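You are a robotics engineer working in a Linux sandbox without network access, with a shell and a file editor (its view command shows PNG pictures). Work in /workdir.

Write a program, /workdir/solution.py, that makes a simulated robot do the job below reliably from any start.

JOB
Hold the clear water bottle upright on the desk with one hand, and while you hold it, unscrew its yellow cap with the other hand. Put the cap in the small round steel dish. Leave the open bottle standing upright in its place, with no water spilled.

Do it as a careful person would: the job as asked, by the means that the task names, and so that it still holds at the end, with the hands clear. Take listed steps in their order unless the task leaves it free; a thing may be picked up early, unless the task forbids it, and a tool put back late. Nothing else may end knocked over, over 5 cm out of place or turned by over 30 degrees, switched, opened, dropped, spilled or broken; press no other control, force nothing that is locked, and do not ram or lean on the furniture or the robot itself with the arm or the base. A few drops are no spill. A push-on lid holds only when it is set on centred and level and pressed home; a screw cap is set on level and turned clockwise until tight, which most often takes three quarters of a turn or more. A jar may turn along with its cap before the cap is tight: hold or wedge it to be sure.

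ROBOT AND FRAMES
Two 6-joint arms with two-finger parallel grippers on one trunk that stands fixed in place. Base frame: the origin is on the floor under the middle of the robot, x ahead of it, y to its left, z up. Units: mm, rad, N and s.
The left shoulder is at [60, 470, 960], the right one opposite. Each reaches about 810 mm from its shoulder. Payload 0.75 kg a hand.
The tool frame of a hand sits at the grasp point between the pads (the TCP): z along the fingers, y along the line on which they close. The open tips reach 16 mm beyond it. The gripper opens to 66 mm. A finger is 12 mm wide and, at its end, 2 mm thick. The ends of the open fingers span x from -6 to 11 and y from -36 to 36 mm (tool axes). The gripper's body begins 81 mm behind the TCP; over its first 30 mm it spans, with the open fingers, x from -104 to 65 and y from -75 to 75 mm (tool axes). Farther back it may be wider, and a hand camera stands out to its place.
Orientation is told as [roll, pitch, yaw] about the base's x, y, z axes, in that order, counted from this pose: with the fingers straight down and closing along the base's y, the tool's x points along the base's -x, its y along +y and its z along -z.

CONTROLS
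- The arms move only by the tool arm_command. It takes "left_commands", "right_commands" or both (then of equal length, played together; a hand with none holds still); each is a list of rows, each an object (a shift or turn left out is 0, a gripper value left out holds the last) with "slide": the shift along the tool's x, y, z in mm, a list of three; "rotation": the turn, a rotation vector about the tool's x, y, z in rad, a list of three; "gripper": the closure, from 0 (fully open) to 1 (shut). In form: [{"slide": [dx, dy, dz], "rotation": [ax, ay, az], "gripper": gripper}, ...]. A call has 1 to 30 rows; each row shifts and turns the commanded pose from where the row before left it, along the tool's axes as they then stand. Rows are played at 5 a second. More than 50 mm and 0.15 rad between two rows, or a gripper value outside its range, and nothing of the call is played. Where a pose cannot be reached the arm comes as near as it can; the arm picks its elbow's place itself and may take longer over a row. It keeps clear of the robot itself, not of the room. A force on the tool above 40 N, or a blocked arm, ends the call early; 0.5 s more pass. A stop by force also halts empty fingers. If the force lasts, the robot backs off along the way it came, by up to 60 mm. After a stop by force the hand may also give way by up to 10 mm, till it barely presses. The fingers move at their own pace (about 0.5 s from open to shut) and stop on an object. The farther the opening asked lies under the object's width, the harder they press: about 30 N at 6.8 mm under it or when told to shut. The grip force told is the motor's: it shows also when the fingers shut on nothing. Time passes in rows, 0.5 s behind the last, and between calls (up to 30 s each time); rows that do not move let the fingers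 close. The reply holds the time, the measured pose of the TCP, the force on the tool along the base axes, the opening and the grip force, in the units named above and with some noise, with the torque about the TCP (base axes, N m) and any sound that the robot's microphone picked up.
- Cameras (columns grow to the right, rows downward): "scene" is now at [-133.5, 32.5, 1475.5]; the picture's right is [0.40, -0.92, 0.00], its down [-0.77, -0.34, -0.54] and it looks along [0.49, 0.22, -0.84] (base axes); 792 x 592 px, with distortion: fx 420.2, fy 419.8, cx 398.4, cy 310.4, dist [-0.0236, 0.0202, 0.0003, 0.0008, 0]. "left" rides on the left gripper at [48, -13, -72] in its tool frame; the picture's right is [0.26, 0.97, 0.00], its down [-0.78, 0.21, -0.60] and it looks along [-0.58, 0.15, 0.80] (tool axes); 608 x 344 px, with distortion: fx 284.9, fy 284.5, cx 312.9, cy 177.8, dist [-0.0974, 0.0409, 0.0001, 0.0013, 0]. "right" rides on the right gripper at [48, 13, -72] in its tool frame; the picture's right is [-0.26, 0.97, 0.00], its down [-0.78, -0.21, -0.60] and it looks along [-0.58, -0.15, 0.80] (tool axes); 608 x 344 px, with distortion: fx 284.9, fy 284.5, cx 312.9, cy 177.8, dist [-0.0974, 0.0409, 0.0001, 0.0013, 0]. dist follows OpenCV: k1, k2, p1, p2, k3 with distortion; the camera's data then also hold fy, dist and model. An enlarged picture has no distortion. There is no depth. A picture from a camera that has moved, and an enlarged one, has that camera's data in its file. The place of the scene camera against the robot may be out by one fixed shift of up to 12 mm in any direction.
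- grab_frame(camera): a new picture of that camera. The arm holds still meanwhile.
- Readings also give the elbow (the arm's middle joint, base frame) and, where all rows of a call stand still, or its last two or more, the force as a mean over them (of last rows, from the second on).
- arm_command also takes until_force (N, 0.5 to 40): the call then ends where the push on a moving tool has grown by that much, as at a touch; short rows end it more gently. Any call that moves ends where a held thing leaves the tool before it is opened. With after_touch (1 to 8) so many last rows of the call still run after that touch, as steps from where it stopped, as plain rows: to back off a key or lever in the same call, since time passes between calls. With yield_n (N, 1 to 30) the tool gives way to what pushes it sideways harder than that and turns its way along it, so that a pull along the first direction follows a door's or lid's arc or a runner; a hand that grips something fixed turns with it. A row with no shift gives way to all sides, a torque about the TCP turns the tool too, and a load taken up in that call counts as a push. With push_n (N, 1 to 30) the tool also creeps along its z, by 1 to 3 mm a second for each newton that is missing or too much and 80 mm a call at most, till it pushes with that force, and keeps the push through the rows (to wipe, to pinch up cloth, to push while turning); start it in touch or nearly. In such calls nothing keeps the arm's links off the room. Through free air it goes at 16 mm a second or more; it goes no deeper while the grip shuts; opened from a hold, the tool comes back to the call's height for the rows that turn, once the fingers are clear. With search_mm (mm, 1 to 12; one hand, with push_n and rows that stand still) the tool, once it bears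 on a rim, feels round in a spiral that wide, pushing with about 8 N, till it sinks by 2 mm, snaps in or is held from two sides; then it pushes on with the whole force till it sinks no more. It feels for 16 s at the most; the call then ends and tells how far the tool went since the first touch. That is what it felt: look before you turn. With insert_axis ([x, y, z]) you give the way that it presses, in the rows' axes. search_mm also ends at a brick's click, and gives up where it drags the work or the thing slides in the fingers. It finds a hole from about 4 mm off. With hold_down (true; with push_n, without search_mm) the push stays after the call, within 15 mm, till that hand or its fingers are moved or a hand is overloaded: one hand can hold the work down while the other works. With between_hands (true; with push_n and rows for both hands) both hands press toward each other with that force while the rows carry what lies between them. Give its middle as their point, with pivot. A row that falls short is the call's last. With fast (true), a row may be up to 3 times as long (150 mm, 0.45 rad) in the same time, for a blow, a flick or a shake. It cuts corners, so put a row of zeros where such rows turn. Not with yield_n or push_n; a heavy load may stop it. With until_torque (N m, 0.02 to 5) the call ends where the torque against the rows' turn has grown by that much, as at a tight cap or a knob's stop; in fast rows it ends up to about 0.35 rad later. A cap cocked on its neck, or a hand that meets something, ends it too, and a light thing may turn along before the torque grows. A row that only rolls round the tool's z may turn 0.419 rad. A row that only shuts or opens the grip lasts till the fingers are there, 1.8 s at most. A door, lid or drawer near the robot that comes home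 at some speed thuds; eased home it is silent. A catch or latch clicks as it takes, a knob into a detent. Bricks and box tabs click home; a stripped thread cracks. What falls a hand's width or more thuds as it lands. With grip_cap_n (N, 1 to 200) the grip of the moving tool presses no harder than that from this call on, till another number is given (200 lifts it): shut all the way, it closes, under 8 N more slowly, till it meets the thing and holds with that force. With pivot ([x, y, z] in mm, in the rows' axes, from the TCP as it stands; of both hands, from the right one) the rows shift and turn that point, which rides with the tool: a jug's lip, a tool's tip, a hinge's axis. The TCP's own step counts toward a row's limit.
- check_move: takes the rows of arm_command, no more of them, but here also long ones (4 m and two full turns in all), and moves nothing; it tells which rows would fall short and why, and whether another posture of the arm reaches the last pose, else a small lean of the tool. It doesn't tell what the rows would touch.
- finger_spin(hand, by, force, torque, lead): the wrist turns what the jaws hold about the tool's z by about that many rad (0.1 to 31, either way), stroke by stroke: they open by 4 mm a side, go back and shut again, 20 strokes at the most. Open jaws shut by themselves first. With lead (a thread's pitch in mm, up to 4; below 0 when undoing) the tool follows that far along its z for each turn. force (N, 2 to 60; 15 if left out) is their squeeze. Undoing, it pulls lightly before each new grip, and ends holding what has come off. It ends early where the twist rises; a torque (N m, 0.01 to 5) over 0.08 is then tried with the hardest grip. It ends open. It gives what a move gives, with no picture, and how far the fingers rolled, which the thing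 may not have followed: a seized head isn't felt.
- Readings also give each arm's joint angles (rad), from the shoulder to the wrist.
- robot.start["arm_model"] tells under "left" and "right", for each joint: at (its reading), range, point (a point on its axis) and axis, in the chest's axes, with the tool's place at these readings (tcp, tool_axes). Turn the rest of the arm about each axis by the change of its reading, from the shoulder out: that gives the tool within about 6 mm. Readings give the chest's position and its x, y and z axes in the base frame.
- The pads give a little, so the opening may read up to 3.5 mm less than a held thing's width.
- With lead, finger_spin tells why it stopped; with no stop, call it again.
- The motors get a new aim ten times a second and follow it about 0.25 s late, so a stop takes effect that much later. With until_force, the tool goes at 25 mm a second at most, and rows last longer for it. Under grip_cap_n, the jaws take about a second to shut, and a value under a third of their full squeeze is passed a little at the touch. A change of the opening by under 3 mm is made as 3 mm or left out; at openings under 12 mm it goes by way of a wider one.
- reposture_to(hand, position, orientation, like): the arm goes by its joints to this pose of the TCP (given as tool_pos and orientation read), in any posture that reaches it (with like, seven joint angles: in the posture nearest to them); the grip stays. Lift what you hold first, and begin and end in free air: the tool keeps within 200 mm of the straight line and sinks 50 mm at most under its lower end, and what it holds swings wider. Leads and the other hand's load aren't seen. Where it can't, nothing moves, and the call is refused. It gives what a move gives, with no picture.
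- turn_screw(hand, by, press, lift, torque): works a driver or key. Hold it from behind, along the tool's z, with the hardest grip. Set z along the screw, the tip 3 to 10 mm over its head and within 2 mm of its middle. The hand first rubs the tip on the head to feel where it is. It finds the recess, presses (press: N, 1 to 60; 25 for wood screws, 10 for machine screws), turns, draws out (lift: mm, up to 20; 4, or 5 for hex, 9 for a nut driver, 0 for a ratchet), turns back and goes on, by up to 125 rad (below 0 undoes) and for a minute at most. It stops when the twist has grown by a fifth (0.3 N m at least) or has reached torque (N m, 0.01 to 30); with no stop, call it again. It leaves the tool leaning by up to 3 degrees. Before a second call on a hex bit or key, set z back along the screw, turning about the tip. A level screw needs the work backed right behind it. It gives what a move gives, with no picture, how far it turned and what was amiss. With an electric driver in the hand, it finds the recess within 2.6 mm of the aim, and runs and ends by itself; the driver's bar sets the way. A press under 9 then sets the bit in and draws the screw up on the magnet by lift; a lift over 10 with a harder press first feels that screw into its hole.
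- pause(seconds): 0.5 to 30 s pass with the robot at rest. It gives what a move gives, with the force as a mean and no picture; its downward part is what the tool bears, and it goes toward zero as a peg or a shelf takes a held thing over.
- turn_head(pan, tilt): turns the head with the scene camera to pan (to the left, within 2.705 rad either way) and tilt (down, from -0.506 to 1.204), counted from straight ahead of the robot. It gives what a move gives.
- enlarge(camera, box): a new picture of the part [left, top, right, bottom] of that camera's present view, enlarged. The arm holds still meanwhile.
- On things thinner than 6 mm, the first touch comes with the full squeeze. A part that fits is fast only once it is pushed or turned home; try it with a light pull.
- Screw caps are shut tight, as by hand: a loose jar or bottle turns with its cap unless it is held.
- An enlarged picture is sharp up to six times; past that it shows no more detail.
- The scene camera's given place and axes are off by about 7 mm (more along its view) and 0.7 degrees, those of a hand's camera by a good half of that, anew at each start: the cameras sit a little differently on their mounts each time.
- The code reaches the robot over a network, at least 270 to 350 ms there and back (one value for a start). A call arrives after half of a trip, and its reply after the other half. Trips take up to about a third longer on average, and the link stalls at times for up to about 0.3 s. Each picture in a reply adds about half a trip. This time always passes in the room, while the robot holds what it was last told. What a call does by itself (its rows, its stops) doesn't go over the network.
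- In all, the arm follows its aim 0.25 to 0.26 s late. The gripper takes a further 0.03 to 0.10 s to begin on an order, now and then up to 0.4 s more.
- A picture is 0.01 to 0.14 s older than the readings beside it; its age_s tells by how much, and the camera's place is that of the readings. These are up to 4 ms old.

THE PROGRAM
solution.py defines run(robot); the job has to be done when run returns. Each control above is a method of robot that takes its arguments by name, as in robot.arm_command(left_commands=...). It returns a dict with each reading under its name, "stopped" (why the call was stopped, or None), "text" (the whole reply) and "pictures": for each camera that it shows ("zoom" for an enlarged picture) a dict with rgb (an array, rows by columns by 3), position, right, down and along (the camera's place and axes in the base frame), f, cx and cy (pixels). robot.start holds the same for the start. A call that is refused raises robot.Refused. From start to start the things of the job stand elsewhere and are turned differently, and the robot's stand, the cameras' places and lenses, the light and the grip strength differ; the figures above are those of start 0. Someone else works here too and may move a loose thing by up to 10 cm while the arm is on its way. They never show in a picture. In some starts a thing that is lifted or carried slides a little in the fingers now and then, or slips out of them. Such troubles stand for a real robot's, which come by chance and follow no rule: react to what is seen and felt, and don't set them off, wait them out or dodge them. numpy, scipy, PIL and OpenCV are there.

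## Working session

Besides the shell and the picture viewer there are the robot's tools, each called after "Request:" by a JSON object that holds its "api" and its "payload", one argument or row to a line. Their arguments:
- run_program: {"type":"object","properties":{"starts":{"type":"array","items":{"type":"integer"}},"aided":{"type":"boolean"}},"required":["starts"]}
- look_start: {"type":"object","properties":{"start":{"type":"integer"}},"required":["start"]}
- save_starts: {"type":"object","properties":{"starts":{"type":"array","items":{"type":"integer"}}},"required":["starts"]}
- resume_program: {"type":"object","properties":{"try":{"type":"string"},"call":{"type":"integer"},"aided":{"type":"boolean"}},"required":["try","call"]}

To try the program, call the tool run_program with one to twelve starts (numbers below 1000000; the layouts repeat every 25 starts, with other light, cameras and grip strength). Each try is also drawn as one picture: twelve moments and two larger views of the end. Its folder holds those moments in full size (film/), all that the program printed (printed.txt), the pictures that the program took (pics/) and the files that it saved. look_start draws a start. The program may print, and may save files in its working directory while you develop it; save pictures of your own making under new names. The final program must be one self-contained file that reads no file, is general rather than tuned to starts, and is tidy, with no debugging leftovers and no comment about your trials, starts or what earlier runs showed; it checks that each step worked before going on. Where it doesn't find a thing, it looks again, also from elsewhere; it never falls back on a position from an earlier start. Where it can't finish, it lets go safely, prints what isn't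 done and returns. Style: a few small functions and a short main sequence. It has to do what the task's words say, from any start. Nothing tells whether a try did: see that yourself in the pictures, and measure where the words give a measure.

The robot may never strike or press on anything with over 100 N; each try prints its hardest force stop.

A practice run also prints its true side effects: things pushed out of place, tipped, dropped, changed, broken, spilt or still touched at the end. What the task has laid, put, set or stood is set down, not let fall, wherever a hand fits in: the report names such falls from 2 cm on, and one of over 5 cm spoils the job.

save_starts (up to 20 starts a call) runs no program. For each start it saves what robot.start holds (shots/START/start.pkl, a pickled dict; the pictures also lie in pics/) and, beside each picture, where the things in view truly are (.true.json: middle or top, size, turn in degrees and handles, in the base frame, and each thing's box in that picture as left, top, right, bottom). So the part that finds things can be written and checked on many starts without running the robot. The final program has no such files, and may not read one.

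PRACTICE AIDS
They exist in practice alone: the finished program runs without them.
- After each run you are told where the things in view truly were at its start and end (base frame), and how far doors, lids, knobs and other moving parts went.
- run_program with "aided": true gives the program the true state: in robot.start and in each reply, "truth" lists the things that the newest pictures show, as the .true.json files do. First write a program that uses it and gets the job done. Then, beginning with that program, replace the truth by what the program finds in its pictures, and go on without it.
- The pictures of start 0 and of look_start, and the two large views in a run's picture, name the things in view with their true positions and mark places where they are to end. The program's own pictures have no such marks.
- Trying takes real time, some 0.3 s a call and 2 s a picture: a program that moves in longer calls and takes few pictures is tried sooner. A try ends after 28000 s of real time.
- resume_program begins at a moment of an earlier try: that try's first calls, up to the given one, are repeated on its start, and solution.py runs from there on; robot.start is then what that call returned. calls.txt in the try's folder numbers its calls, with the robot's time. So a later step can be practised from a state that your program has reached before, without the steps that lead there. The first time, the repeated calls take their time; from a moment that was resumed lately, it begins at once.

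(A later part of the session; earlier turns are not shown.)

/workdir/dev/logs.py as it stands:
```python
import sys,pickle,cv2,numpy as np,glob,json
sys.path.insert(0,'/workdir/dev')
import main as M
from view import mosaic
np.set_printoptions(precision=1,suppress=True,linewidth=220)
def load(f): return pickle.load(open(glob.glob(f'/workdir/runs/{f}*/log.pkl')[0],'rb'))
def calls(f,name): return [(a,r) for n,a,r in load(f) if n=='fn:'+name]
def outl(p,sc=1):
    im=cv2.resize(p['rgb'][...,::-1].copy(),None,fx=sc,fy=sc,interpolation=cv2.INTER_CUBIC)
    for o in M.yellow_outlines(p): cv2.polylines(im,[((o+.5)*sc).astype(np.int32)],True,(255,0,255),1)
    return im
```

```bash
cd /workdir && cmp solution.py dev/main.py && echo same && cat dev/ends.py && ls && dev/py dev/ends.py 023
```

```text
same
from logs import *
import os
ims=[]
for d in sorted(glob.glob(f'/workdir/runs/{sys.argv[1]}*'),key=lambda d:int(d.split('start')[1])):
    t=open(d+'/printed.txt').read().strip()
    calls=open(d+'/calls.txt').read()
    print(os.path.basename(d),repr(t[:300]),'thud' in calls)
    sc=cv2.imread(sorted(glob.glob(d+'/pics/*scene.png'))[-1])
    im=cv2.resize(sc[215:405,250:570],None,fx=1.4,fy=1.4,interpolation=cv2.INTER_CUBIC); cv2.putText(im,os.path.basename(d),(3,14),0,.5,(0,255,255),1); ims.append(im)
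mosaic(ims,4,'/tmp/a.png')
__pycache__
dev
pics
runs
shots
solution.py
start0
023_start5512 '' False
023_start31413 '' False
023_start72214 '' False
023_start150065 '' False
023_start238841 '' False
023_start333317 '' False
023_start420018 '' False
023_start561244 '' False
023_start604020 '' False
023_start710046 '' False
023_start852372 '' False
023_start900123 '' False
```

View /tmp/a.png

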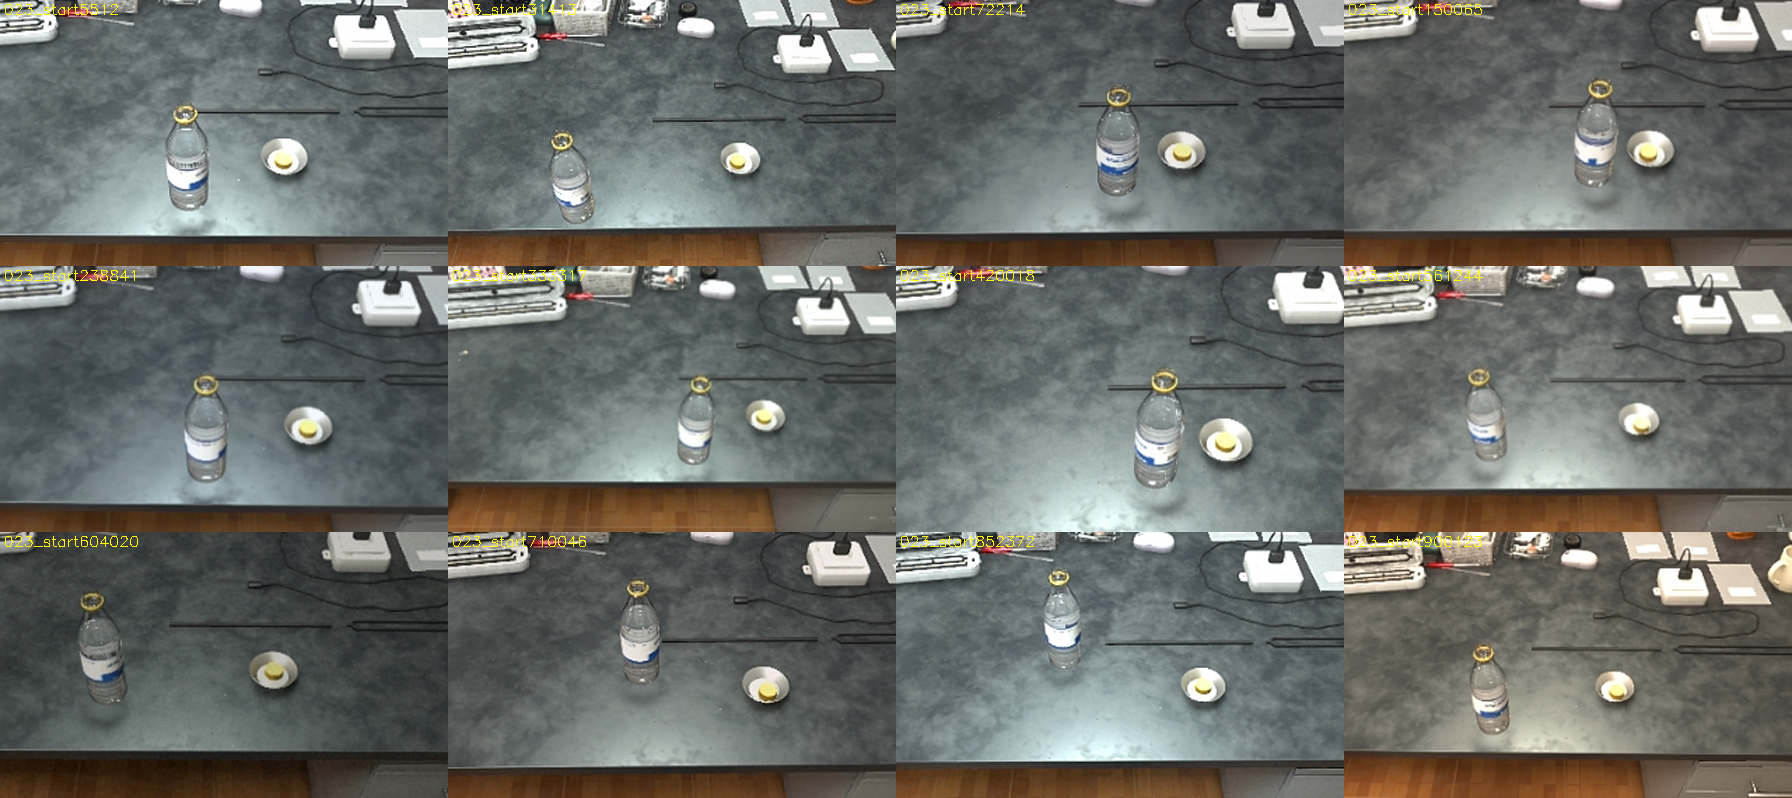

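```bash
cd /workdir && ls runs | tail -30 && ls runs/024_start468024 runs/024_start468024/film && cat runs/024_start468024/printed.txt && cat solution.py
```

```text
021_start312
021_start314
021_start317
021_start320
021_start323
022_start123454
022_start15826
022_start260080
022_start377706
022_start405932
022_start48152
022_start518883
022_start640009
022_start7300
022_start777735
022_start90428
022_start999986
023_start150065
023_start238841
023_start31413
023_start333317
023_start420018
023_start5512
023_start561244
023_start604020
023_start710046
023_start72214
023_start852372
023_start900123
024_start468024
runs/024_start468024:
calls.txt
film
film.png
pics
printed.txt
solution.py

runs/024_start468024/film:
00_0s.png
01_12s.png
02_25s.png
03_44s.png
04_57s.png
05_74s.png
06_86s.png
07_105s.png
08_117s.png
09_142s.png
10_161s.png
11_177s.png
"""Hold the water bottle, unscrew its cap and put the cap in the steel dish.

Lengths are in mm and angles in rad, in the base frame unless said otherwise. The arms' readings are
less exact than the job needs, so each hand finds its target anew with its own camera.
"""
import warnings
from collections import namedtuple
from contextlib import suppress
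from types import SimpleNamespace

import cv2
import numpy as np
from numpy.linalg import norm
from scipy.linalg import null_space
from scipy.ndimage import binary_propagation, distance_transform_edt, map_coordinates
from scipy.optimize import least_squares
from scipy.spatial.transform import Rotation

UP, LEVEL = np.array([0., 0., 1.]), np.array([1., 1., 0.])
DESK, RING, CAP_TOP, TRAVEL = 750., 950., 966., 1060.  # heights
CAP_RADIUS, CAP_HEIGHT, THREAD_PITCH, THREAD_TURNS = 15.7, 13., 4., .75
# Outline of the cap, and of the cap with the ring under it, as (radius, height from its top).
CAP_ALONE = np.array([(14.05, 0), (14.75, -.6), (15.3, -1.5), (15.65, -3), (15.75, -12.8)])
CAP_AND_RING = np.r_[CAP_ALONE, [(15.5, -18.45)]]
DISH_CIRCLES = ((39.3, 18.), (26.6, 0.))  # rim and floor, from the middle of the floor
DISH_FLOOR = DESK + 2

UPPER_ARM, FOREARM, SHOULDER_LIMIT = 305.94, 300., 1.415
# Usual lag of waist, shoulder and elbow when moving back and when moving on, and how far it may differ.
LAG, LAG_SPREAD = np.array([(.0025, .038, .015), (-.0025, .008, 0)]), np.array([.01, .035, .03])
OPEN = 66.
PAD = np.array([2., 0., 11.])  # tool frame: the point between the pads by which a hand is steered
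WRIST = np.array([0., 0., -200.])
# Tool frame: ends of the edges of one finger that the hand camera sees, with y from the finger's tip.
FINGER_EDGES = np.array([
    [(-2.02, -.14, 14), (-18.92, 4.62, -30)], [(-.72, 2.47, -8), (-11.31, 5.5, -35)],
    [(3.19, 2.48, -8), (7.07, 5.06, -30)], [(9.24, 3.6, 12), (16.07, 21.05, -25)],
    [(9.34, .24, 12), (15.75, 4.78, -25)], [(7.8, -.35, 16), (-.2, -.35, 16.07)]])
# Tool frame: balls (x, y, z, radius) that enclose the gripper.
GRIPPER = np.array([(3, 27, 8, 9), (3, -27, 8, 9), (-2, 36, -25, 22), (-2, -36, -25, 22), (-4, 42, -60, 30),
                    (-4, -42, -60, 30), (0, 50, -100, 40), (0, -50, -100, 40), (45, 0, -75, 28),
                    (-75, 0, -125, 38), (0, 0, -145, 42)], float)

Cap = namedtuple('Cap', 'place axis misfit')
Hold = namedtuple('Hold', 'drop rot depth')


class Failed(Exception):
    """The job can't be finished."""


# ---- Geometry

def unit(vector):
    return vector / norm(vector)


def apart(a, b):
    """Level distance between two points."""
    return norm((a - b)[:2])


def turned(vector):
    return Rotation.from_rotvec(vector).as_matrix()


def frame(heading, tilt):
    """Tool axes with the fingers tilted from straight down toward the heading, and closing level."""
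    return Rotation.from_euler('yz', [np.pi - tilt, heading]).as_matrix()


def circle(count):
    angles = np.linspace(0, 2 * np.pi, count, endpoint=False)
    return np.stack([np.cos(angles), np.sin(angles)], 1)


def grid(*axes):
    return np.stack(np.meshgrid(*axes), -1).reshape(-1, len(axes))


# ---- Pictures

def project(picture, points):
    rays = points - picture['position']
    depth = np.maximum(rays @ picture['along'], 1)
    x, y = rays @ picture['right'] / depth, rays @ picture['down'] / depth
    k1, k2, p1, p2, k3 = picture.get('dist', np.zeros(5))
    r2 = np.minimum(x * x + y * y, 3)
    gain = 1 + r2 * (k1 + r2 * (k2 + r2 * k3))
    x, y = x * gain + 2 * p1 * x * y + p2 * (r2 + 2 * x * x), y * gain + 2 * p2 * x * y + p1 * (r2 + 2 * y * y)
    return np.stack([picture['f'] * x + picture['cx'], picture.get('fy', picture['f']) * y + picture['cy']], -1)


def rays_through(picture, pixels):
    lens = np.array([[picture['f'], 0, picture['cx']], [0, picture['f'], picture['cy']], [0, 0, 1]])
    flat = cv2.undistortPoints(pixels[:, None], lens, np.array(picture.get('dist', np.zeros(5))))[:, 0]
    rays = np.c_[flat, np.ones(len(flat))] @ np.array([picture['right'], picture['down'], picture['along']])
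    return rays / norm(rays, axis=1, keepdims=True)


def match_edges(picture, curves, shifts, step, blur, signed=False, least_share=1.):
    """The shift that lays the curves best on edges in the picture, refined from the given ones, and its score.

    Signed curves count only where they run anticlockwise round something bright. What lies outside the
    picture or behind the cap doesn't lower the score, as long as the least share of the curves shows.
    """
    grey = np.log(picture['rgb'].min(2) + 10.)
    shown = np.ones_like(grey)
    for outline in yellow_outlines(picture):
        cv2.fillConvexPoly(shown, np.int32(outline), 0)
    shown = cv2.erode(shown, np.ones((7, 7)))
    for sigma in (blur, 1., .8):
        layers = shown, *np.gradient(cv2.GaussianBlur(grey, (0, 0), sigma))
        pixels = project(picture, curves + shifts[:, None, None])
        du, dv = np.moveaxis(np.gradient(pixels, axis=2), -1, 0)
        shows, gv, gu = (map_coordinates(layer, [pixels[..., 1], pixels[..., 0]], order=1) for layer in layers)
        across = (shows * (gu * dv - gv * du) / (np.hypot(du, dv) + 1e-9) / (np.hypot(gu, gv) + .03)).mean(2)
        scores = np.where(signed, across, abs(across)).mean(1) / np.maximum(shows.mean((1, 2)), least_share)
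        best, step = shifts[scores.argmax()], step / 3
        shifts = best + step * grid(*[np.arange(-5, 6)] * 3)
    return best, scores.max()


def find_dish(picture, near=None):
    """Middle of the dish's floor, close to a given place or anywhere on the desk; None if it isn't seen."""
    curves = np.concatenate([np.c_[radius * circle(36), np.full(36, height)].reshape(6, 6, 3)
                             for radius, height in DISH_CIRCLES])
    signed = np.arange(12) >= 6
    if near is None:
        places = grid(np.arange(280, 680, 4.), np.arange(-420, 200, 4.), [DISH_FLOOR])
        place, score = match_edges(picture, curves, places, 3., 1.5, signed)
        return on_level(picture, place, DISH_FLOOR) if score > .62 else None
    places = near + grid(np.arange(-60, 61, 3.), np.arange(-60, 61, 3.), np.arange(-24, 25, 6.))
    place, score = match_edges(picture, curves, places, 3., 2.5, signed, least_share=.5)
    return place if score > .55 else None


def on_level(picture, point, height):
    """Where the line of sight through a point meets a height."""
    ray = point - picture['position']
    return picture['position'] + ray * (height - picture['position'][2]) / ray[2]


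def yellow_outlines(picture, glare=False, trim=False):
    """Convex outlines of the yellow patches, largest first.

    With glare, white that adjoins them counts too. With trim, spurs from things behind them are cut off.
    """
    rgb = cv2.GaussianBlur(picture['rgb'], (0, 0), .8)
    hue, _, value = cv2.split(cv2.cvtColor(rgb, cv2.COLOR_RGB2HSV))
    yellowness = rgb[..., :2].min(2).astype(np.int16) - rgb[..., 2]
    least = np.maximum(np.clip(.4 * value, 14, 36), .45 * cv2.dilate(yellowness, np.ones((5, 5))))
    mask = (hue >= 18) & (hue <= 44) & (yellowness > least)
    if glare:
        mask = binary_propagation(mask, mask=mask | (rgb[..., :2].min(2) > 205))
        mask &= value > .45 * cv2.dilate(value * mask, np.ones((13, 13)))
    mask = cv2.morphologyEx(np.uint8(mask), cv2.MORPH_CLOSE, np.ones((5, 5)))
    if trim:
        depth = distance_transform_edt(mask)
        mask &= distance_transform_edt(depth <= depth.max() / 3) < depth.max() / 2
    contours = cv2.findContours(mask, cv2.RETR_EXTERNAL, cv2.CHAIN_APPROX_SIMPLE)[0]
    hulls = sorted(map(cv2.convexHull, contours), key=cv2.contourArea, reverse=True)
    return [hull[:, 0].astype(float) for hull in hulls[:20] if cv2.contourArea(hull) > 25]


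def fit_cap(picture, outline, shape=CAP_AND_RING, axis=UP, stiffness=(1.5, 30), top_only=False):
    """Pose in which the cap on the bottle has this outline.

    The stiffness holds the axis near the given one, against leaning sideways and toward the camera.
    """
    ways, rays = circle(48), rays_through(picture, outline)
    distance = 2.2 * CAP_RADIUS / norm(rays[:, None] - rays, axis=2).max()
    guess = picture['position'] + distance * unit(rays.mean(0)) - axis * shape[-1, 1] / 2
    sideways = unit(np.cross(axis, rays.mean(0)))
    leans = np.array([sideways, np.cross(axis, sideways)])
    body = (shape[:, 1, None, None] * axis + shape[:, 0, None, None] * (ways @ leans)).reshape(-1, 3)
    footward = unit(project(picture, guess - axis) - project(picture, guess))
    used = ways[ways @ footward < .55] if top_only else ways
    seen = (outline @ used.T).max(0)

    def misfit(pose):
        spin = turned(np.cross(axis, pose[3:] @ leans))
        extent = (project(picture, pose[:3] + body @ spin.T) @ used.T).max(0)
        return np.r_[(extent - seen) * distance / picture['f'], pose[3:] * stiffness]

    pose = np.r_[guess, 0, 0]
    for loss, scale in (('soft_l1', 1.), ('cauchy', .1 + distance / 1500)):
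        fit = least_squares(misfit, pose, x_scale=[1, 1, 1, .03, .03], loss=loss, f_scale=scale, max_nfev=20)
        pose = fit.x
    return Cap(pose[:3], unit(axis + pose[3:] @ leans), np.abs(fit.fun[:-2]).mean())


def find_cap(picture, near, shapes=(CAP_AND_RING,), **how):
    """The cap on the bottle, close to a given place; None if it isn't seen."""
    outlines = [outline for glare, trim in ((False, False), (True, False), (False, True))
                for outline in yellow_outlines(picture, glare, trim)[:3]]
    caps = [fit_cap(picture, outline, shape, **how) for outline in outlines for shape in shapes]
    caps = [cap for cap in caps if cap.misfit < .75 and apart(cap.place, near) < 140 and abs(cap.place - near)[2] < 45]
    distance = norm(near - picture['position'])
    return min(caps, key=lambda cap: cap.misfit + norm(cap.place - near) / distance, default=None)


def size_error(picture, point, height):
    """How badly a point that was placed by its seen size fits a height over the working part of the desk."""
    place = on_level(picture, point, height)
    if not (260 < place[0] < 720 and abs(place[1]) < 650):
        return np.inf
    return abs(np.log(norm(point - picture['position']) / norm(place - picture['position'])))


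def spot_bottle(picture):
    """The top of the bottle's cap, anywhere on the desk; None if it isn't seen."""
    caps = [fit_cap(picture, outline, stiffness=(15, 15)) for outline in yellow_outlines(picture)]
    caps = [cap for cap in caps if cap.misfit < 2.5 and size_error(picture, cap.place, CAP_TOP) < .25]
    best = min(caps, key=lambda cap: cap.misfit + 5 * size_error(picture, cap.place, CAP_TOP), default=None)
    return best and on_level(picture, best.place, CAP_TOP)


def loose_caps(picture):
    """For each yellow patch, the middle of a cap as wide. Its shape doesn't count, as glare may whiten the top."""
    for outline in yellow_outlines(picture):
        rays = rays_through(picture, outline)
        ahead = unit(rays.mean(0))
        across = null_space([ahead])
        centre, radius = cv2.minEnclosingCircle(np.float32(picture['f'] * rays @ across / (rays @ ahead)[:, None]))
        yield picture['position'] + (picture['f'] * ahead + across @ centre) * (CAP_RADIUS + 1) / (radius + .3)


def find_loose_cap(picture, near):
    """The middle of the cap that lies close to a given place; None if it isn't seen."""
    caps = [cap for cap in loose_caps(picture) if apart(cap, near) < 55 and abs((cap - near)[2]) < 35]
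    return min(caps, key=lambda cap: norm(cap - near), default=None)


def is_in_dish(picture, near):
    """Whether the dish is seen close to a given place, with the cap in it."""
    dish = find_dish(picture, near)
    return dish is not None and any(apart(on_level(picture, cap, dish[2] + 8), dish) < 27
                                    for cap in loose_caps(picture))


def spot_ring(picture, bottle):
    """The ring on the neck of the open bottle, if that stands upright close to a given place; else None."""
    rings = [on_level(picture, patch, RING) for patch in loose_caps(picture)]
    return min((ring for ring in rings if apart(ring, bottle) < 45), key=lambda ring: apart(ring, bottle), default=None)


def spot_loose_cap(picture, bottle):
    """The cap anywhere on the desk, placed against the bottle, and whether it is in the dish; None if not seen."""
    ring = spot_ring(picture, bottle)
    caps = [on_level(picture, cap, DESK + 8) for cap in loose_caps(picture) if size_error(picture, cap, DESK + 8) < .3
            and (ring is None or apart(on_level(picture, cap, RING), ring) > 20)]
    if not caps:
        return None
    cap = min(caps, key=lambda cap: apart(cap, bottle))
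    return cap + (0 if ring is None else (bottle - ring) * LEVEL), is_in_dish(picture, cap)


def is_bare(picture, spot, up_to):
    """Whether the picture shows nothing but plain desk around a spot, and from there on up to some x."""
    grey = np.log(cv2.GaussianBlur(picture['rgb'].mean(2), (0, 0), 1) + 10)
    area = spot + grid(np.arange(-50, max(up_to - spot[0], 35), 2.), np.arange(-35, 36, 2.), [0])
    return map_coordinates(np.hypot(*np.gradient(grey)), project(picture, area).T[::-1], order=1, cval=1).max() < .07


# ---- Arms

class Hand:
    """One arm, steered by the point between its pads.

    Waist, shoulder and elbow stop short of their command by a lag that depends on the way they last
    moved. The lags are measured after each move and allowed for in the next.
    """

    def __init__(self, robot, name):
        self.robot, self.name, self.side = robot, name, 1 if name == 'left' else -1
        self.shoulder = np.add(robot.start['arm_model'][name]['point'][1], robot.start['chest position'])
        self.lag, self.sense = LAG.copy(), np.zeros(3, int)
        self.read(robot.start)
        self.aim, self.rot, self.droop = (self.tcp, self.axes), self.axes, np.zeros(3)
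        self.held = None  # middle and axis of the cap that it carries, in the tool frame
        self.camera_shift = self.calibrate(robot.start['pictures'][name])

    def read(self, reply):
        self.tcp = np.array(reply[self.name + '_tool_pos'])
        self.axes = Rotation.from_euler('xyz', reply[self.name + '_orientation']).as_matrix() * [-1, 1, -1]
        self.point = self.tcp + self.axes @ PAD
< truncated lines 339-547 >
... # from afar, the bottle may seem out of reach when it isn't
        hold = plan_hold(holder, turner, top) or plan_hold(holder, turner, top - doubt)
        if hold is None:
            raise Failed('the bottle is out of reach')
        rot = rot if gap == far else hold.rot
        if gap < 50:  # roll the hand square to the bottle
            x, y, _ = np.median(axes[-3:], axis=0) @ rot
            rot = rot @ turned(np.arctan(y / x) * UP)
        holder.settle(top - 10 * UP + (hold.depth - gap) * rot[:, 2] * LEVEL, rot, within=5 if gap else 2)
        cap = find_cap(holder.look(), top, top_only=True)
        if cap is None or apart(cap.place, top) > (leeway if gap == far else 30):
            return None
        top = cap.place
        if gap > 50:
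            axes.append(cap.axis)
    return top


def let_go(job):
    """Open the hand that holds the bottle, rise to where the bottle is thin, back away and park."""
    hand, job.holder = job.holder, None
    hand.grip(OPEN)
    hand.settle(np.r_[hand.point[:2], CAP_TOP - 15], within=10, pace=8)
    hand.move(hand.within_reach(hand.point - 90 * hand.rot[:, 2] + 20 * UP, hand.rot), pace=15)
    hand.park()


def hold_bottle(job):
    """Grip the bottle with one hand; gives the other one, which is the right hand wherever that can turn the cap."""
    left, right = job.left, job.right
    for leeway in (55, 80, 110, 140):
        top = search(job.robot, (left, right), spot_bottle, 'bottle')
        to_left, to_right = apart(top, left.shoulder), apart(top, right.shoulder)
        holder, turner = (left, right) if to_right < max(to_left, 685) and to_left > 465 else (right, left)
        top = close_in(holder, turner, top, leeway)
        hold = None if top is None else plan_hold(holder, turner, top)
        if hold is None:
            holder.park()
            continue
        place = top - hold.drop * UP + hold.depth * holder.rot[:, 2] * LEVEL
        job.holder, job.bottle = holder, top
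        holder.settle(np.r_[place[:2], top[2] - 35], pace=8)
        holder.settle(place, within=4, pace=6)
        holder.grip(0, force=20)
        if holder.width > 40:
            return turner
        let_go(job)
    raise Failed("the bottle can't be gripped")


# ---- Unscrewing

def plan_strokes(hand, top):
    """The least tilt at which the hand can swing well about the cap, and how far to either side."""
    heading, best = hand.heading_to(top), None
    for tilt in (0, .25, .35, .45, .55, .65, .75, .85, .95, 1.05):
        sweeps = np.arange(.25, .8, .05) if tilt else [1.45]
        sweeps = [sweep for sweep in sweeps if hand.reaches(top + 8 * UP, frame(heading + sweep, tilt))]
        if sweeps and (best is None or sweeps[-1] > best[1]):
            best = tilt, sweeps[-1]
        if best and best[1] > .58:
            break
    return best


def straddle(hand, cap, heading, tilt, sink, square_up):
    """Set the open fingers around the cap, so far below its top and square to its axis; gives the cap as last seen."""
    for _ in range(5):
        hand.settle(cap.place - sink * cap.axis, turned(np.cross(UP, cap.axis)) @ frame(heading, tilt), pace=22)
        how = {} if square_up else dict(axis=cap.axis, stiffness=(100, 100), top_only=True)
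        seen = find_cap(hand.look(), cap.place, (CAP_AND_RING, CAP_ALONE), **how)
        if seen is None:
            heading += .12 * np.sign(hand.heading_to(cap.place) - heading)
            continue
        askew, cap = norm(seen.axis - cap.axis), seen
        if norm(cap.place - sink * cap.axis - hand.point) < 2.4 and askew < .035:
            return cap
    if seen is None or norm(cap.place - sink * cap.axis - hand.point) > 4:
        raise Failed("the fingers can't be set around the cap")
    return cap


def yellow_length(hand, axis):
    """How long the cap and the ring under it look along their axis, in mm."""
    picture = hand.look()
    middle, lower = project(picture, hand.point - np.outer([5, 6], axis))
    near = [o for o in yellow_outlines(picture) if norm(o.mean(0) - middle) < 110 and np.ptp(o[:, 0]) > 25]
    if not near:
        raise Failed("the cap isn't seen between the fingers")
    return np.ptp(np.concatenate(near) @ unit(lower - middle)) / norm(lower - middle)


def comes_off(hand, axis):
    """Pull lightly, and see whether the cap leaves the ring behind."""
    start, length = hand.point, yellow_length(hand, axis)
    hand.try_move(start + 10 * UP, hand.rot, pace=5)
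    if hand.point[2] > start[2] + 4 and abs(yellow_length(hand, axis) - length) > 2.5:
        return True
    hand.move(start, pace=5, free=False)
    return False


def look_down_on(hand, top):
    """The cap as the hand that is to turn it sees it from above."""
    tilt, sweep = plan_strokes(hand, top)
    for share in (1, 0, -1):
        rot = frame(hand.heading_to(top) + share * sweep, tilt)
        for place in (top - 80 * rot[:, 2] + 40 * UP, top - 65 * rot[:, 2]):
            hand.move(hand.within_reach(place, rot), rot)
        cap = find_cap(hand.look(), top)
        if cap is not None and plan_strokes(hand, cap.place):
            return cap._replace(axis=UP)
    raise Failed("the cap isn't seen within reach")


def unscrew(job, hand):
    """Turn the cap stroke by stroke until it lifts off."""
    cap = look_down_on(hand, job.bottle)
    job.bottle, heading = cap.place, hand.heading_to(cap.place)
    tilt, sweep = plan_strokes(hand, cap.place)
    hand.grip(56)
    rot = frame(heading + sweep, tilt)
    hand.settle(hand.within_reach(cap.place + 18 * UP, rot), rot, within=5)
    sink, rise = 5 - 2.5 * np.sin(tilt), THREAD_PITCH * sweep / np.pi
    cap = straddle(hand, cap, heading + sweep, tilt, sink, square_up=True)
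    end, end_rot, end_axis = hand.point, hand.rot, cap.axis
    for stroke in range(1, int(8 / sweep)):
        deeper = min((stroke - 1) * rise, 3)  # the fingers go lower on the cap as it rises from the ring
        cap = straddle(hand, cap, heading - sweep, tilt, sink + deeper, square_up=stroke == 1)
        hand.grip(0)
        if not hand.grips_cap():
            raise Failed("the cap can't be gripped")
        held = (cap.place - CAP_HEIGHT / 2 * cap.axis - hand.point) @ hand.axes, cap.axis @ hand.axes
        hand.move(end + (min(stroke * rise, 5) - deeper) * UP, end_rot, pace=18, free=False)
        if stroke * sweep / np.pi > THREAD_TURNS and comes_off(hand, end_axis):
            hand.held, job.is_open = held, True
            hand.move(hand.within_reach(hand.point + 15 * UP, hand.rot, 592.), pace=6)
            hand.rise(TRAVEL - 30)
            return
        hand.grip(56)
    raise Failed("the cap doesn't come off")


# ---- Bringing the cap to the dish

def obstacles_of(job, dish_size=0):
    """Balls (x, y, z, radius) round the bottle, the hand that holds it and, if a size is given, the dish."""
    balls = [(*job.bottle[:2], z, 34 if z < 910 else 22) for z in np.arange(DESK + 10, CAP_TOP, 20)]
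    if job.holder:
        balls += list(job.holder.balls(job.holder.point, job.holder.rot))
    if dish_size:
        balls.append((*job.dish, dish_size))
    return np.array(balls)


def way_down(hand, target, rot):
    """Places on the way down to a target on the desk. An empty hand hovers to one side, for a better view."""
    hover = target + rot @ [0 if hand.carries() else 25, 0, -120]
    return np.array([hand.within_reach(np.r_[hover[:2], TRAVEL - 30], rot), hover, target])


def best_frame(hand, target, obstacles, wish=lambda rot: 0):
    """Cost and tool axes of the best way down to a place on the desk: in reach, clear, and as wished."""
    options = []
    for turn, tilt in grid(np.linspace(-2, 2, 17), np.r_[-.75, np.linspace(-.6, .6, 13), .75]):
        rot = frame(hand.heading_to(target) + turn, tilt)
        entry, hover, _ = way = way_down(hand, target, rot)
        if all(hand.reaches_down(place, rot) for place in way):
            places = *np.linspace(entry, hover, 4), (hover + target) / 2, target
            balls = np.concatenate([hand.balls(place, rot) for place in places])
            room = (norm(balls[:, None, :3] - obstacles[:, :3], axis=2) - balls[:, None, 3] - obstacles[:, 3]).min()
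            if room > 0:
                options.append(((max(45 - room, 0) / 15) ** 2 + .1 * abs(turn) + 2 * tilt ** 2 + wish(rot), rot))
    return min(options, key=lambda option: option[0], default=(np.inf, None))


def come_over(hand, target, obstacles, wish=lambda rot: 0):
    """Bring the hand to hover over a place on the desk."""
    rot = best_frame(hand, target, obstacles, wish)[1]
    if rot is None:
        raise Failed(f'the {hand.name} hand has no clear way down to the desk')
    entry, hover, _ = way_down(hand, target, rot)
    hand.rise(entry[2])
    halfway = (hand.point + entry) / 2
    upright = frame(hand.heading_to(halfway), 0)
    hand.move(hand.within_reach(halfway, upright), upright)
    hand.move(entry, rot)
    hand.settle(hover, within=6, pace=22)


def level_cap(hand):
    """A wish for poses in which the carried cap lies level."""
    return lambda rot: norm((rot @ hand.held[1])[:2]) ** 2


def set_down(hand, spot):
    """Lower the cap till it is just over a spot, let it go and back off."""
    middle, axis = (hand.axes @ vector for vector in hand.held)
    place = spot - middle + (CAP_HEIGHT / 2 * abs(axis[2]) + CAP_RADIUS * norm(axis[:2]) + 3) * UP
    hand.settle(place + 18 * UP, within=3)
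    if hand.carries():
        hand.move(place, pace=6, free=False)
        hand.grip(hand.width + 10)
    hand.held = None
    hand.move(hand.point + 25 * UP, pace=8)
    hand.move(spot - 130 * hand.rot[:, 2])


def put_in_dish(job, hand):
    """Set the carried cap in the dish; True if it is then seen to lie there."""
    obstacles, wish = obstacles_of(job), level_cap(hand)
    for nudge in (0, 0, 30, -30):
        aim = job.dish + nudge * hand.rot[:, 0] * LEVEL
        come_over(hand, aim + 12 * UP, obstacles, wish)
        seen = find_dish(hand.look(), job.dish)
        if seen is not None:
            if apart(seen, aim) > 35:
                come_over(hand, seen + 12 * UP, obstacles, wish)
            hand.settle(seen - 80 * hand.rot[:, 2], within=4)
            seen = find_dish(hand.look(), seen)
        if not hand.carries():
            return False
        if seen is not None:
            job.dish = seen
            set_down(hand, seen)
            return is_in_dish(hand.look(), seen)
        hand.rise()
        job.dish = search(job.robot, [hand], find_dish, 'dish')
    raise Failed("the dish isn't seen from above")


def lay_down(job, hand, takers):
    """Set the carried cap on a bare spot of the desk that these hands all get down to; gives the spot."""
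    obstacles, on_desk = obstacles_of(job, 42), min(job.bottle[0], job.dish[0])
    job.robot.turn_head(pan=0, tilt=.85)
    picture = job.robot.grab_frame(camera='scene')['pictures']['scene']
    spots = grid(on_desk + np.array([-60, -30, 0, 30]), np.arange(-120, 121, 30), [DESK])
    costs = [sum(best_frame(taker, spot + 10 * UP, obstacles)[0] for taker in takers)
             + (0 if is_bare(picture, spot, on_desk) else 5 if spot[0] >= on_desk else np.inf) for spot in spots]
    spot = spots[np.argmin(costs)] + (job.bottle[2] - CAP_TOP) * UP
    come_over(hand, spot + 10 * UP, obstacles, level_cap(hand))
    if not hand.carries():
        return None
    set_down(hand, spot)
    return spot + CAP_HEIGHT / 2 * UP


def pick_up(job, cap):
    """Take the cap from the desk, with the right hand unless the left gets at it much better."""
    obstacles = obstacles_of(job, 20)
    hand = min(job.right, job.left, key=lambda hand: best_frame(hand, cap, obstacles)[0] + 6 * (hand is job.left))
    hand.grip(52)
    come_over(hand, cap, obstacles)
    for back in (55, 22, 0):
        cap = find_loose_cap(hand.look(), cap)
        if cap is None or not hand.reaches(cap, hand.rot, .4):
            return
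        if back:
            hand.settle(cap + 3 * UP - back * hand.rot[:, 2], within=2 + back / 25)
    hand.move(cap + UP, pace=6, free=False)
    hand.grip(0)
    hand.held = (cap - hand.point) @ hand.axes, UP @ hand.axes
    hand.move(hand.point + 25 * UP, pace=8)
    hand.move(cap - 120 * hand.rot[:, 2])


def find_lost_cap(job):
    """Where the cap lies on the desk, and whether that is in the dish."""
    try:
        return search(job.robot, (job.right, job.left), lambda picture: spot_loose_cap(picture, job.bottle), 'cap')
    except Failed:
        job.is_open = False  # it may have dropped back on the neck
        raise


def bring_to_dish(job):
    """Bring the cap to the dish from wherever it is. The left hand passes it to the right by way of the desk."""
    laid = None
    for _ in range(9):
        if job.right.carries():
            if put_in_dish(job, job.right):
                return
            continue
        clear_hands(job)
        if job.left.carries():
            laid = lay_down(job, job.left, (job.left, job.right))
            continue
        cap, in_dish = find_lost_cap(job) if laid is None else (laid, False)
        if in_dish:
            return
        pick_up(job, cap)
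        laid = None
    raise Failed("the cap can't be brought to the dish")


# ---- The job

def clear_hands(job):
    """Let go of the bottle and park the hands; one that carries the cap only makes room."""
    for hand in (job.left, job.right):
        if hand is job.holder:
            continue
        if not hand.carries():
            hand.park()
        elif job.holder:
            aside = np.array([job.bottle[0], job.bottle[1] + 170 * hand.side, TRAVEL])
            hand.move(hand.within_reach(aside, hand.rot))
    if job.holder:
        let_go(job)


def make_safe(job):
    """Lay the cap down or leave it where it is, and get the hands clear."""
    for hand in (job.left, job.right):
        with suppress(Failed, job.robot.Refused):
            if hand.carries():
                lay_down(job, hand, [hand])
            elif hand is not job.holder:
                hand.grip(OPEN)
    with suppress(Failed, job.robot.Refused):
        clear_hands(job)


def do_job(job):
    """One attempt at what is left of the job."""
    clear_hands(job)
    job.dish = search(job.robot, [job.right], find_dish, 'dish')
    if not job.is_open:
        turner = hold_bottle(job)
        unscrew(job, turner)
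    bring_to_dish(job)
    job.in_dish = True
    clear_hands(job)
    search(job.robot, [job.left], lambda picture: spot_ring(picture, job.bottle), 'open bottle')


def run(robot):
    job = SimpleNamespace(robot=robot, left=Hand(robot, 'left'), right=Hand(robot, 'right'), holder=None,
                          is_open=False, in_dish=False)
    for _ in range(3):
        try:
            return do_job(job)
        except (Failed, robot.Refused) as reason:
            print(f'Setback: {reason}.')
            make_safe(job)
    print('Not done:', "the bottle isn't seen upright in its place." if job.in_dish else "the cap isn't in the dish.")
```

View /workdir/runs/024_start468024/film.png

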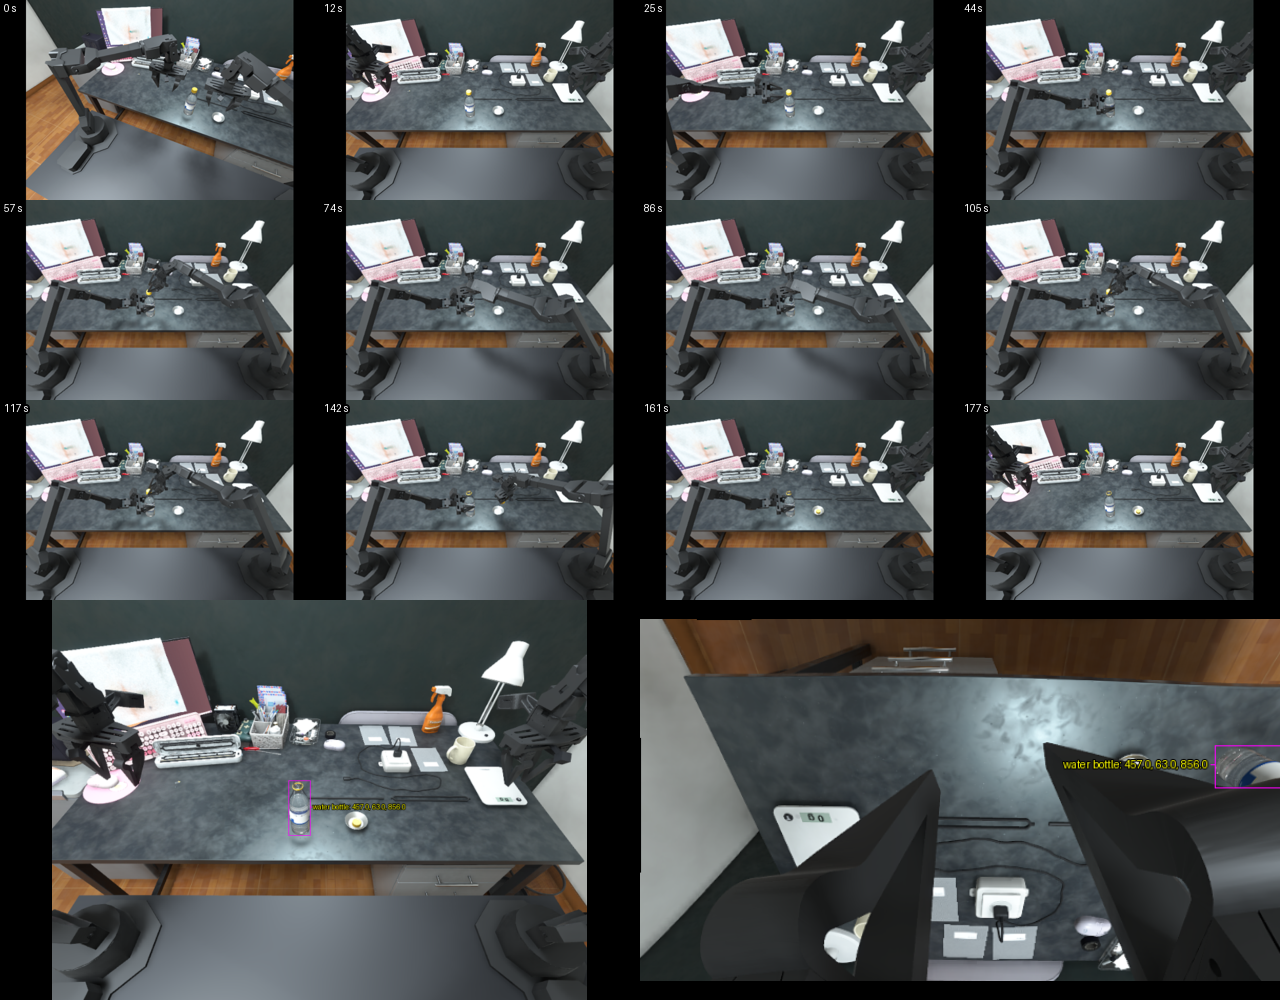

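```bash
cd /workdir && for d in runs/022* runs/023* runs/024*; do echo "$d $(wc -l < $d/calls.txt) $(cmp -s $d/solution.py solution.py && echo same) printed=$(wc -c < $d/printed.txt)"; done; cut -c1-170 runs/023_start604020/calls.txt | tail -70; sed -n 335,550p solution.py
```

```text
runs/022_start123454 87 same printed=0
runs/022_start15826 95 same printed=0
runs/022_start260080 100 same printed=0
runs/022_start377706 77 same printed=0
runs/022_start405932 97 same printed=0
runs/022_start48152 104 same printed=0
runs/022_start518883 78 same printed=0
runs/022_start640009 103 same printed=0
runs/022_start7300 90 same printed=0
runs/022_start777735 85 same printed=0
runs/022_start90428 88 same printed=0
runs/022_start999986 99 same printed=0
runs/023_start150065 87 same printed=0
runs/023_start238841 88 same printed=0
runs/023_start31413 105 same printed=0
runs/023_start333317 79 same printed=0
runs/023_start420018 77 same printed=0
runs/023_start5512 86 same printed=0
runs/023_start561244 85 same printed=0
runs/023_start604020 126 same printed=0
runs/023_start710046 98 same printed=0
runs/023_start72214 84 same printed=0
runs/023_start852372 112 same printed=0
runs/023_start900123 92 same printed=0
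runs/024_start468024 102 same printed=0
57 94.3 s arm_command
58 96.0 s arm_command
59 99.9 s arm_command
60 100.3 s grab_frame
61 102.2 s arm_command
62 106.7 s arm_command
63 108.5 s arm_command
64 112.3 s arm_command
65 112.7 s grab_frame
66 114.3 s arm_command
67 115.5 s arm_command
68 116.8 s arm_command
69 117.2 s grab_frame
70 119.1 s arm_command
71 123.6 s arm_command
72 124.0 s grab_frame
73 125.8 s arm_command
74 126.2 s grab_frame
75 128.1 s arm_command
76 129.6 s arm_command
77 132.2 s arm_command
78 133.9 s arm_command
79 137.3 s arm_command
80 139.0 s arm_command
81 140.5 s arm_command
82 142.9 s arm_command
83 145.0 s arm_command
84 148.3 s reposture_to
85 149.7 s turn_head
86 150.0 s grab_frame
87 156.8 s arm_command
88 159.2 s arm_command
89 162.0 s arm_command
90 164.5 s arm_command
91 166.3 s arm_command
92 168.0 s arm_command
93 169.9 s arm_command
94 171.9 s arm_command
95 175.0 s arm_command
96 177.1 s reposture_to
97 178.9 s arm_command
98 181.4 s arm_command
99 184.1 s arm_command
100 186.8 s arm_command
101 187.2 s grab_frame
102 189.5 s arm_command
103 189.9 s grab_frame
104 191.7 s arm_command
105 192.1 s grab_frame
106 194.1 s arm_command
107 195.8 s arm_command
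108 197.7 s arm_command
109 199.8 s arm_command
110 202.3 s arm_command
111 204.8 s arm_command
112 206.4 s arm_command
113 208.9 s arm_command
114 209.3 s grab_frame
115 211.6 s arm_command
116 212.0 s grab_frame
117 214.3 s arm_command
118 216.0 s arm_command
119 217.5 s arm_command
120 219.3 s arm_command
121 221.2 s arm_command
122 221.6 s grab_frame
123 225.1 s arm_command
124 227.1 s reposture_to
125 228.5 s turn_head
126 228.9 s grab_frame

    def balls(self, point, rot):
        """Balls (x, y, z, radius) that enclose gripper and forearm in a pose."""
        elbow, wrist, _ = self.links(self.solve(point + rot @ (WRIST - PAD)))
        centres = np.r_[point + (GRIPPER[:, :3] - PAD) @ rot.T, np.linspace(wrist, elbow, 7)]
        return np.c_[centres, np.r_[GRIPPER[:, 3], np.full(7, 45.)]]

    def rows_to(self, tcp, axes):
        """Rows that take the commanded pose to this one."""
        start, start_axes = self.aim
        turn = Rotation.from_matrix(start_axes.T @ axes).as_rotvec()
        count = int(max(norm(tcp - start) / 48, norm(turn) / .145)) + 1
        self.aim = tcp, axes
        return [{'slide': ((tcp - start) / count @ start_axes @ turned(turn * i / count)).tolist(),
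                 'rotation': (turn / count).tolist()} for i in range(count)]

    def send(self, rows, **options):
        """Play the rows; False if they were stopped."""
        for i in range(0, len(rows), 30):
            reply = self.robot.arm_command(**{self.name + '_commands': rows[i:i + 30]}, **options)
            self.read(reply)
            if reply['stopped']:
                self.aim, self.rot, self.droop = (self.tcp, self.axes), self.axes, np.zeros(3)
                return False
        return True

    def learn(self, ordered):
        """After a free move, bring the lags halfway to those just seen, and the droop to the rest of the error."""
        usual = LAG[self.sense, range(3)]
        lag = np.clip(self.angles - ordered, usual - LAG_SPREAD, usual + LAG_SPREAD)
        waist, shoulder, elbow = (lag - self.lag[self.sense, range(3)]) / 2
        self.lag += [0, -elbow / 2, elbow]
        self.lag[self.sense[:2], [0, 1]] += waist, shoulder + elbow / 2
        _, wrist, forearm = self.links(ordered + lag)
        expected = wrist + forearm @ self.links(ordered)[2].T @ self.aim[1] @ (PAD - WRIST)
        self.droop = (self.droop + np.clip(self.point - expected, -15, 15)) / 2

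    def path_to(self, point, rot, pace):
        """Rows for a straight move with the lags allowed for, and the joint angles that the last one orders."""
        turn = Rotation.from_matrix(rot @ self.rot.T).as_rotvec()
        count = int(max(norm(point - self.point), norm(turn) * 200) / pace) + 1
        rows, last = [], self.angles
        for share in np.arange(1, count + 1) / count:
            axes = turned(turn * share) @ self.rot
            place = self.within_reach(self.point + (point - self.point) * share - self.droop, axes, 599.)
            wanted = self.solve(place + axes @ (WRIST - PAD))
            self.sense, last = np.where(abs(wanted - last) > 5e-4, wanted > last, self.sense), wanted
            ordered = np.minimum(wanted - self.lag[self.sense, range(3)], [3, SHOULDER_LIMIT, 2.88])
            _, wrist, forearm = self.links(ordered)
            axes = forearm @ self.links(wanted)[2].T @ axes
            rows += self.rows_to(wrist - axes @ WRIST, axes)
        return rows, ordered

    def try_move(self, point, rot, pace):
        """Go straight to a pose at so many mm a row; the joint angles ordered, or None if it was stopped."""
        rows, ordered = self.path_to(point, rot, pace)
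        self.rot = rot
        return ordered if self.send(rows + [{}]) else None

    def move(self, point, rot=None, pace=25, free=True):
        """Go to a pose, more slowly after a stop, which friction alone may cause. Not free means in touch."""
        rot = self.rot if rot is None else rot
        for slower in (1, 2, 3):
            ordered = self.try_move(point, rot, pace / slower)
            if ordered is not None:
                if free:
                    self.learn(ordered)
                return
        raise Failed(f'the {self.name} arm is blocked')

    def settle(self, point, rot=None, within=2., pace=15):
        """Go to a pose and correct until the reading agrees."""
        for _ in range(8):
            self.move(point, rot, pace)
            if norm(point - self.point) < within:
                return

    def swing(self, point, rot):
        """Go to a pose in free air by the joints."""
        tcp, before = point - rot @ PAD, self.angles
        with warnings.catch_warnings():
            warnings.simplefilter('ignore')
            orientation = Rotation.from_matrix(rot * [-1, 1, -1]).as_euler('xyz')
        self.read(self.robot.reposture_to(hand=self.name, position=tcp.tolist(), orientation=orientation.tolist(),
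                                          like=(self.joints * [1, 1, 1, 1, 0, 1, 0]).tolist()))
        ordered = self.solve(tcp + rot @ WRIST)
        self.aim, self.rot, self.sense = (tcp, rot), rot, (ordered > before).astype(int)
        self.learn(ordered)

    def grip(self, opening, force=200):
        self.send([{'gripper': 1 - opening / OPEN}, {}, {}], grip_cap_n=force)

    def rise(self, height=TRAVEL):
        if self.point[2] < height - 10:
            self.move(self.within_reach(np.r_[self.point[:2], height], self.rot))

    def park(self):
        place = np.array([290, 400 * self.side, 1130.])
        if norm(self.point - place) > 25:
            self.rise(TRAVEL + 30)
            self.swing(place, frame(self.heading_to(place), 0))

    def grips_cap(self):
        return 9 < self.width < 34

    def carries(self):
        return self.held is not None and self.grips_cap()


def search(robot, hands, detect, what):
    """Look for a thing with the scene camera, then from above with these hands' cameras."""
    for pan, tilt in ((0, .85), (-.35, .95), (.35, .95)):
        robot.turn_head(pan=pan, tilt=tilt)
        found = detect(robot.grab_frame(camera='scene')['pictures']['scene'])
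        if found is not None:
            return found
    for hand in hands:
        for x, y in ((400, 260), (420, 80), (400, 420)):
            place = np.array([x, y * hand.side, TRAVEL + 20])
            hand.rise()
            rot = frame(hand.heading_to(place), 0)
            hand.move(hand.within_reach(place, rot), rot)
            found = detect(hand.look())
            if found is not None:
                break
        if not hand.carries():
            hand.park()
        if found is not None:
            return found
    raise Failed(f"the {what} can't be found")


# ---- Holding the bottle

# Ways to hold the bottle, best first: height, the hand's tilt, and how far the pad point lies past its axis.
HOLDS = ((850, 1.45, 23), (865, 1.45, 23), (880, 1.37, 20), (888, 1.37, 14), (912, 1.42, 11), (915, 1.42, 4))


def plan_hold(holder, turner, top):
    """The best way to hold the bottle, swung aside if the turning hand has to tilt; None if there is none."""
    strokes = plan_strokes(turner, top)
    if strokes is None:
        return None
    for height, tilt, depth in HOLDS:
        for aside in min(strokes[0], .6) * np.array([1, .5, 0]):
            rot = frame(holder.heading_to(top) - holder.side * aside, tilt)
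            if holder.reaches(top - (CAP_TOP - height) * UP + depth * rot[:, 2], rot, .45 if aside else .32):
                return Hold(CAP_TOP - height, rot, depth)
    return None


def close_in(holder, turner, top, leeway):
    """Bring the open fingers around the cap from the side; its top as last seen, or None if it is gone or moved.

    The leeway is how far from the given place the cap may be at the first look.
    """
    far = min(190, apart(top, holder.shoulder) - 330)
    rot = frame(holder.heading_to(top), 1.42)
    holder.swing(holder.within_reach(top - (far + 20) * rot[:, 2] * LEVEL + 110 * UP, rot), rot)
    axes = [UP]
    for gap in (far, 110, 65, 30, 0):
        doubt = gap / 5 * rot[:, 2] * LEVEL  # from afar, the bottle may seem out of reach when it isn't
        hold = plan_hold(holder, turner, top) or plan_hold(holder, turner, top - doubt)
        if hold is None:
            raise Failed('the bottle is out of reach')
        rot = rot if gap == far else hold.rot
        if gap < 50:  # roll the hand square to the bottle
            x, y, _ = np.median(axes[-3:], axis=0) @ rot
            rot = rot @ turned(np.arctan(y / x) * UP)
        holder.settle(top - 10 * UP + (hold.depth - gap) * rot[:, 2] * LEVEL, rot, within=5 if gap else 2)
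        cap = find_cap(holder.look(), top, top_only=True)
        if cap is None or apart(cap.place, top) > (leeway if gap == far else 30):
            return None
        top = cap.place
        if gap > 50:
            axes.append(cap.axis)
    return top


def let_go(job):
    """Open the hand that holds the bottle, rise to where the bottle is thin, back away and park."""
    hand, job.holder = job.holder, None
    hand.grip(OPEN)
    hand.settle(np.r_[hand.point[:2], CAP_TOP - 15], within=10, pace=8)
    hand.move(hand.within_reach(hand.point - 90 * hand.rot[:, 2] + 20 * UP, hand.rot), pace=15)
    hand.park()


def hold_bottle(job):
    """Grip the bottle with one hand; gives the other one, which is the right hand wherever that can turn the cap."""
    left, right = job.left, job.right
    for leeway in (55, 80, 110, 140):
        top = search(job.robot, (left, right), spot_bottle, 'bottle')
        to_left, to_right = apart(top, left.shoulder), apart(top, right.shoulder)
        holder, turner = (left, right) if to_right < max(to_left, 685) and to_left > 465 else (right, left)
        top = close_in(holder, turner, top, leeway)
        hold = None if top is None else plan_hold(holder, turner, top)
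        if hold is None:
            holder.park()
            continue
        place = top - hold.drop * UP + hold.depth * holder.rot[:, 2] * LEVEL
        job.holder, job.bottle = holder, top
        holder.settle(np.r_[place[:2], top[2] - 35], pace=8)
        holder.settle(place, within=4, pace=6)
        holder.grip(0, force=20)
        if holder.width > 40:
            return turner
        let_go(job)
    raise Failed("the bottle can't be gripped")


# ---- Unscrewing

def plan_strokes(hand, top):
    """The least tilt at which the hand can swing well about the cap, and how far to either side."""
    heading, best = hand.heading_to(top), None
```

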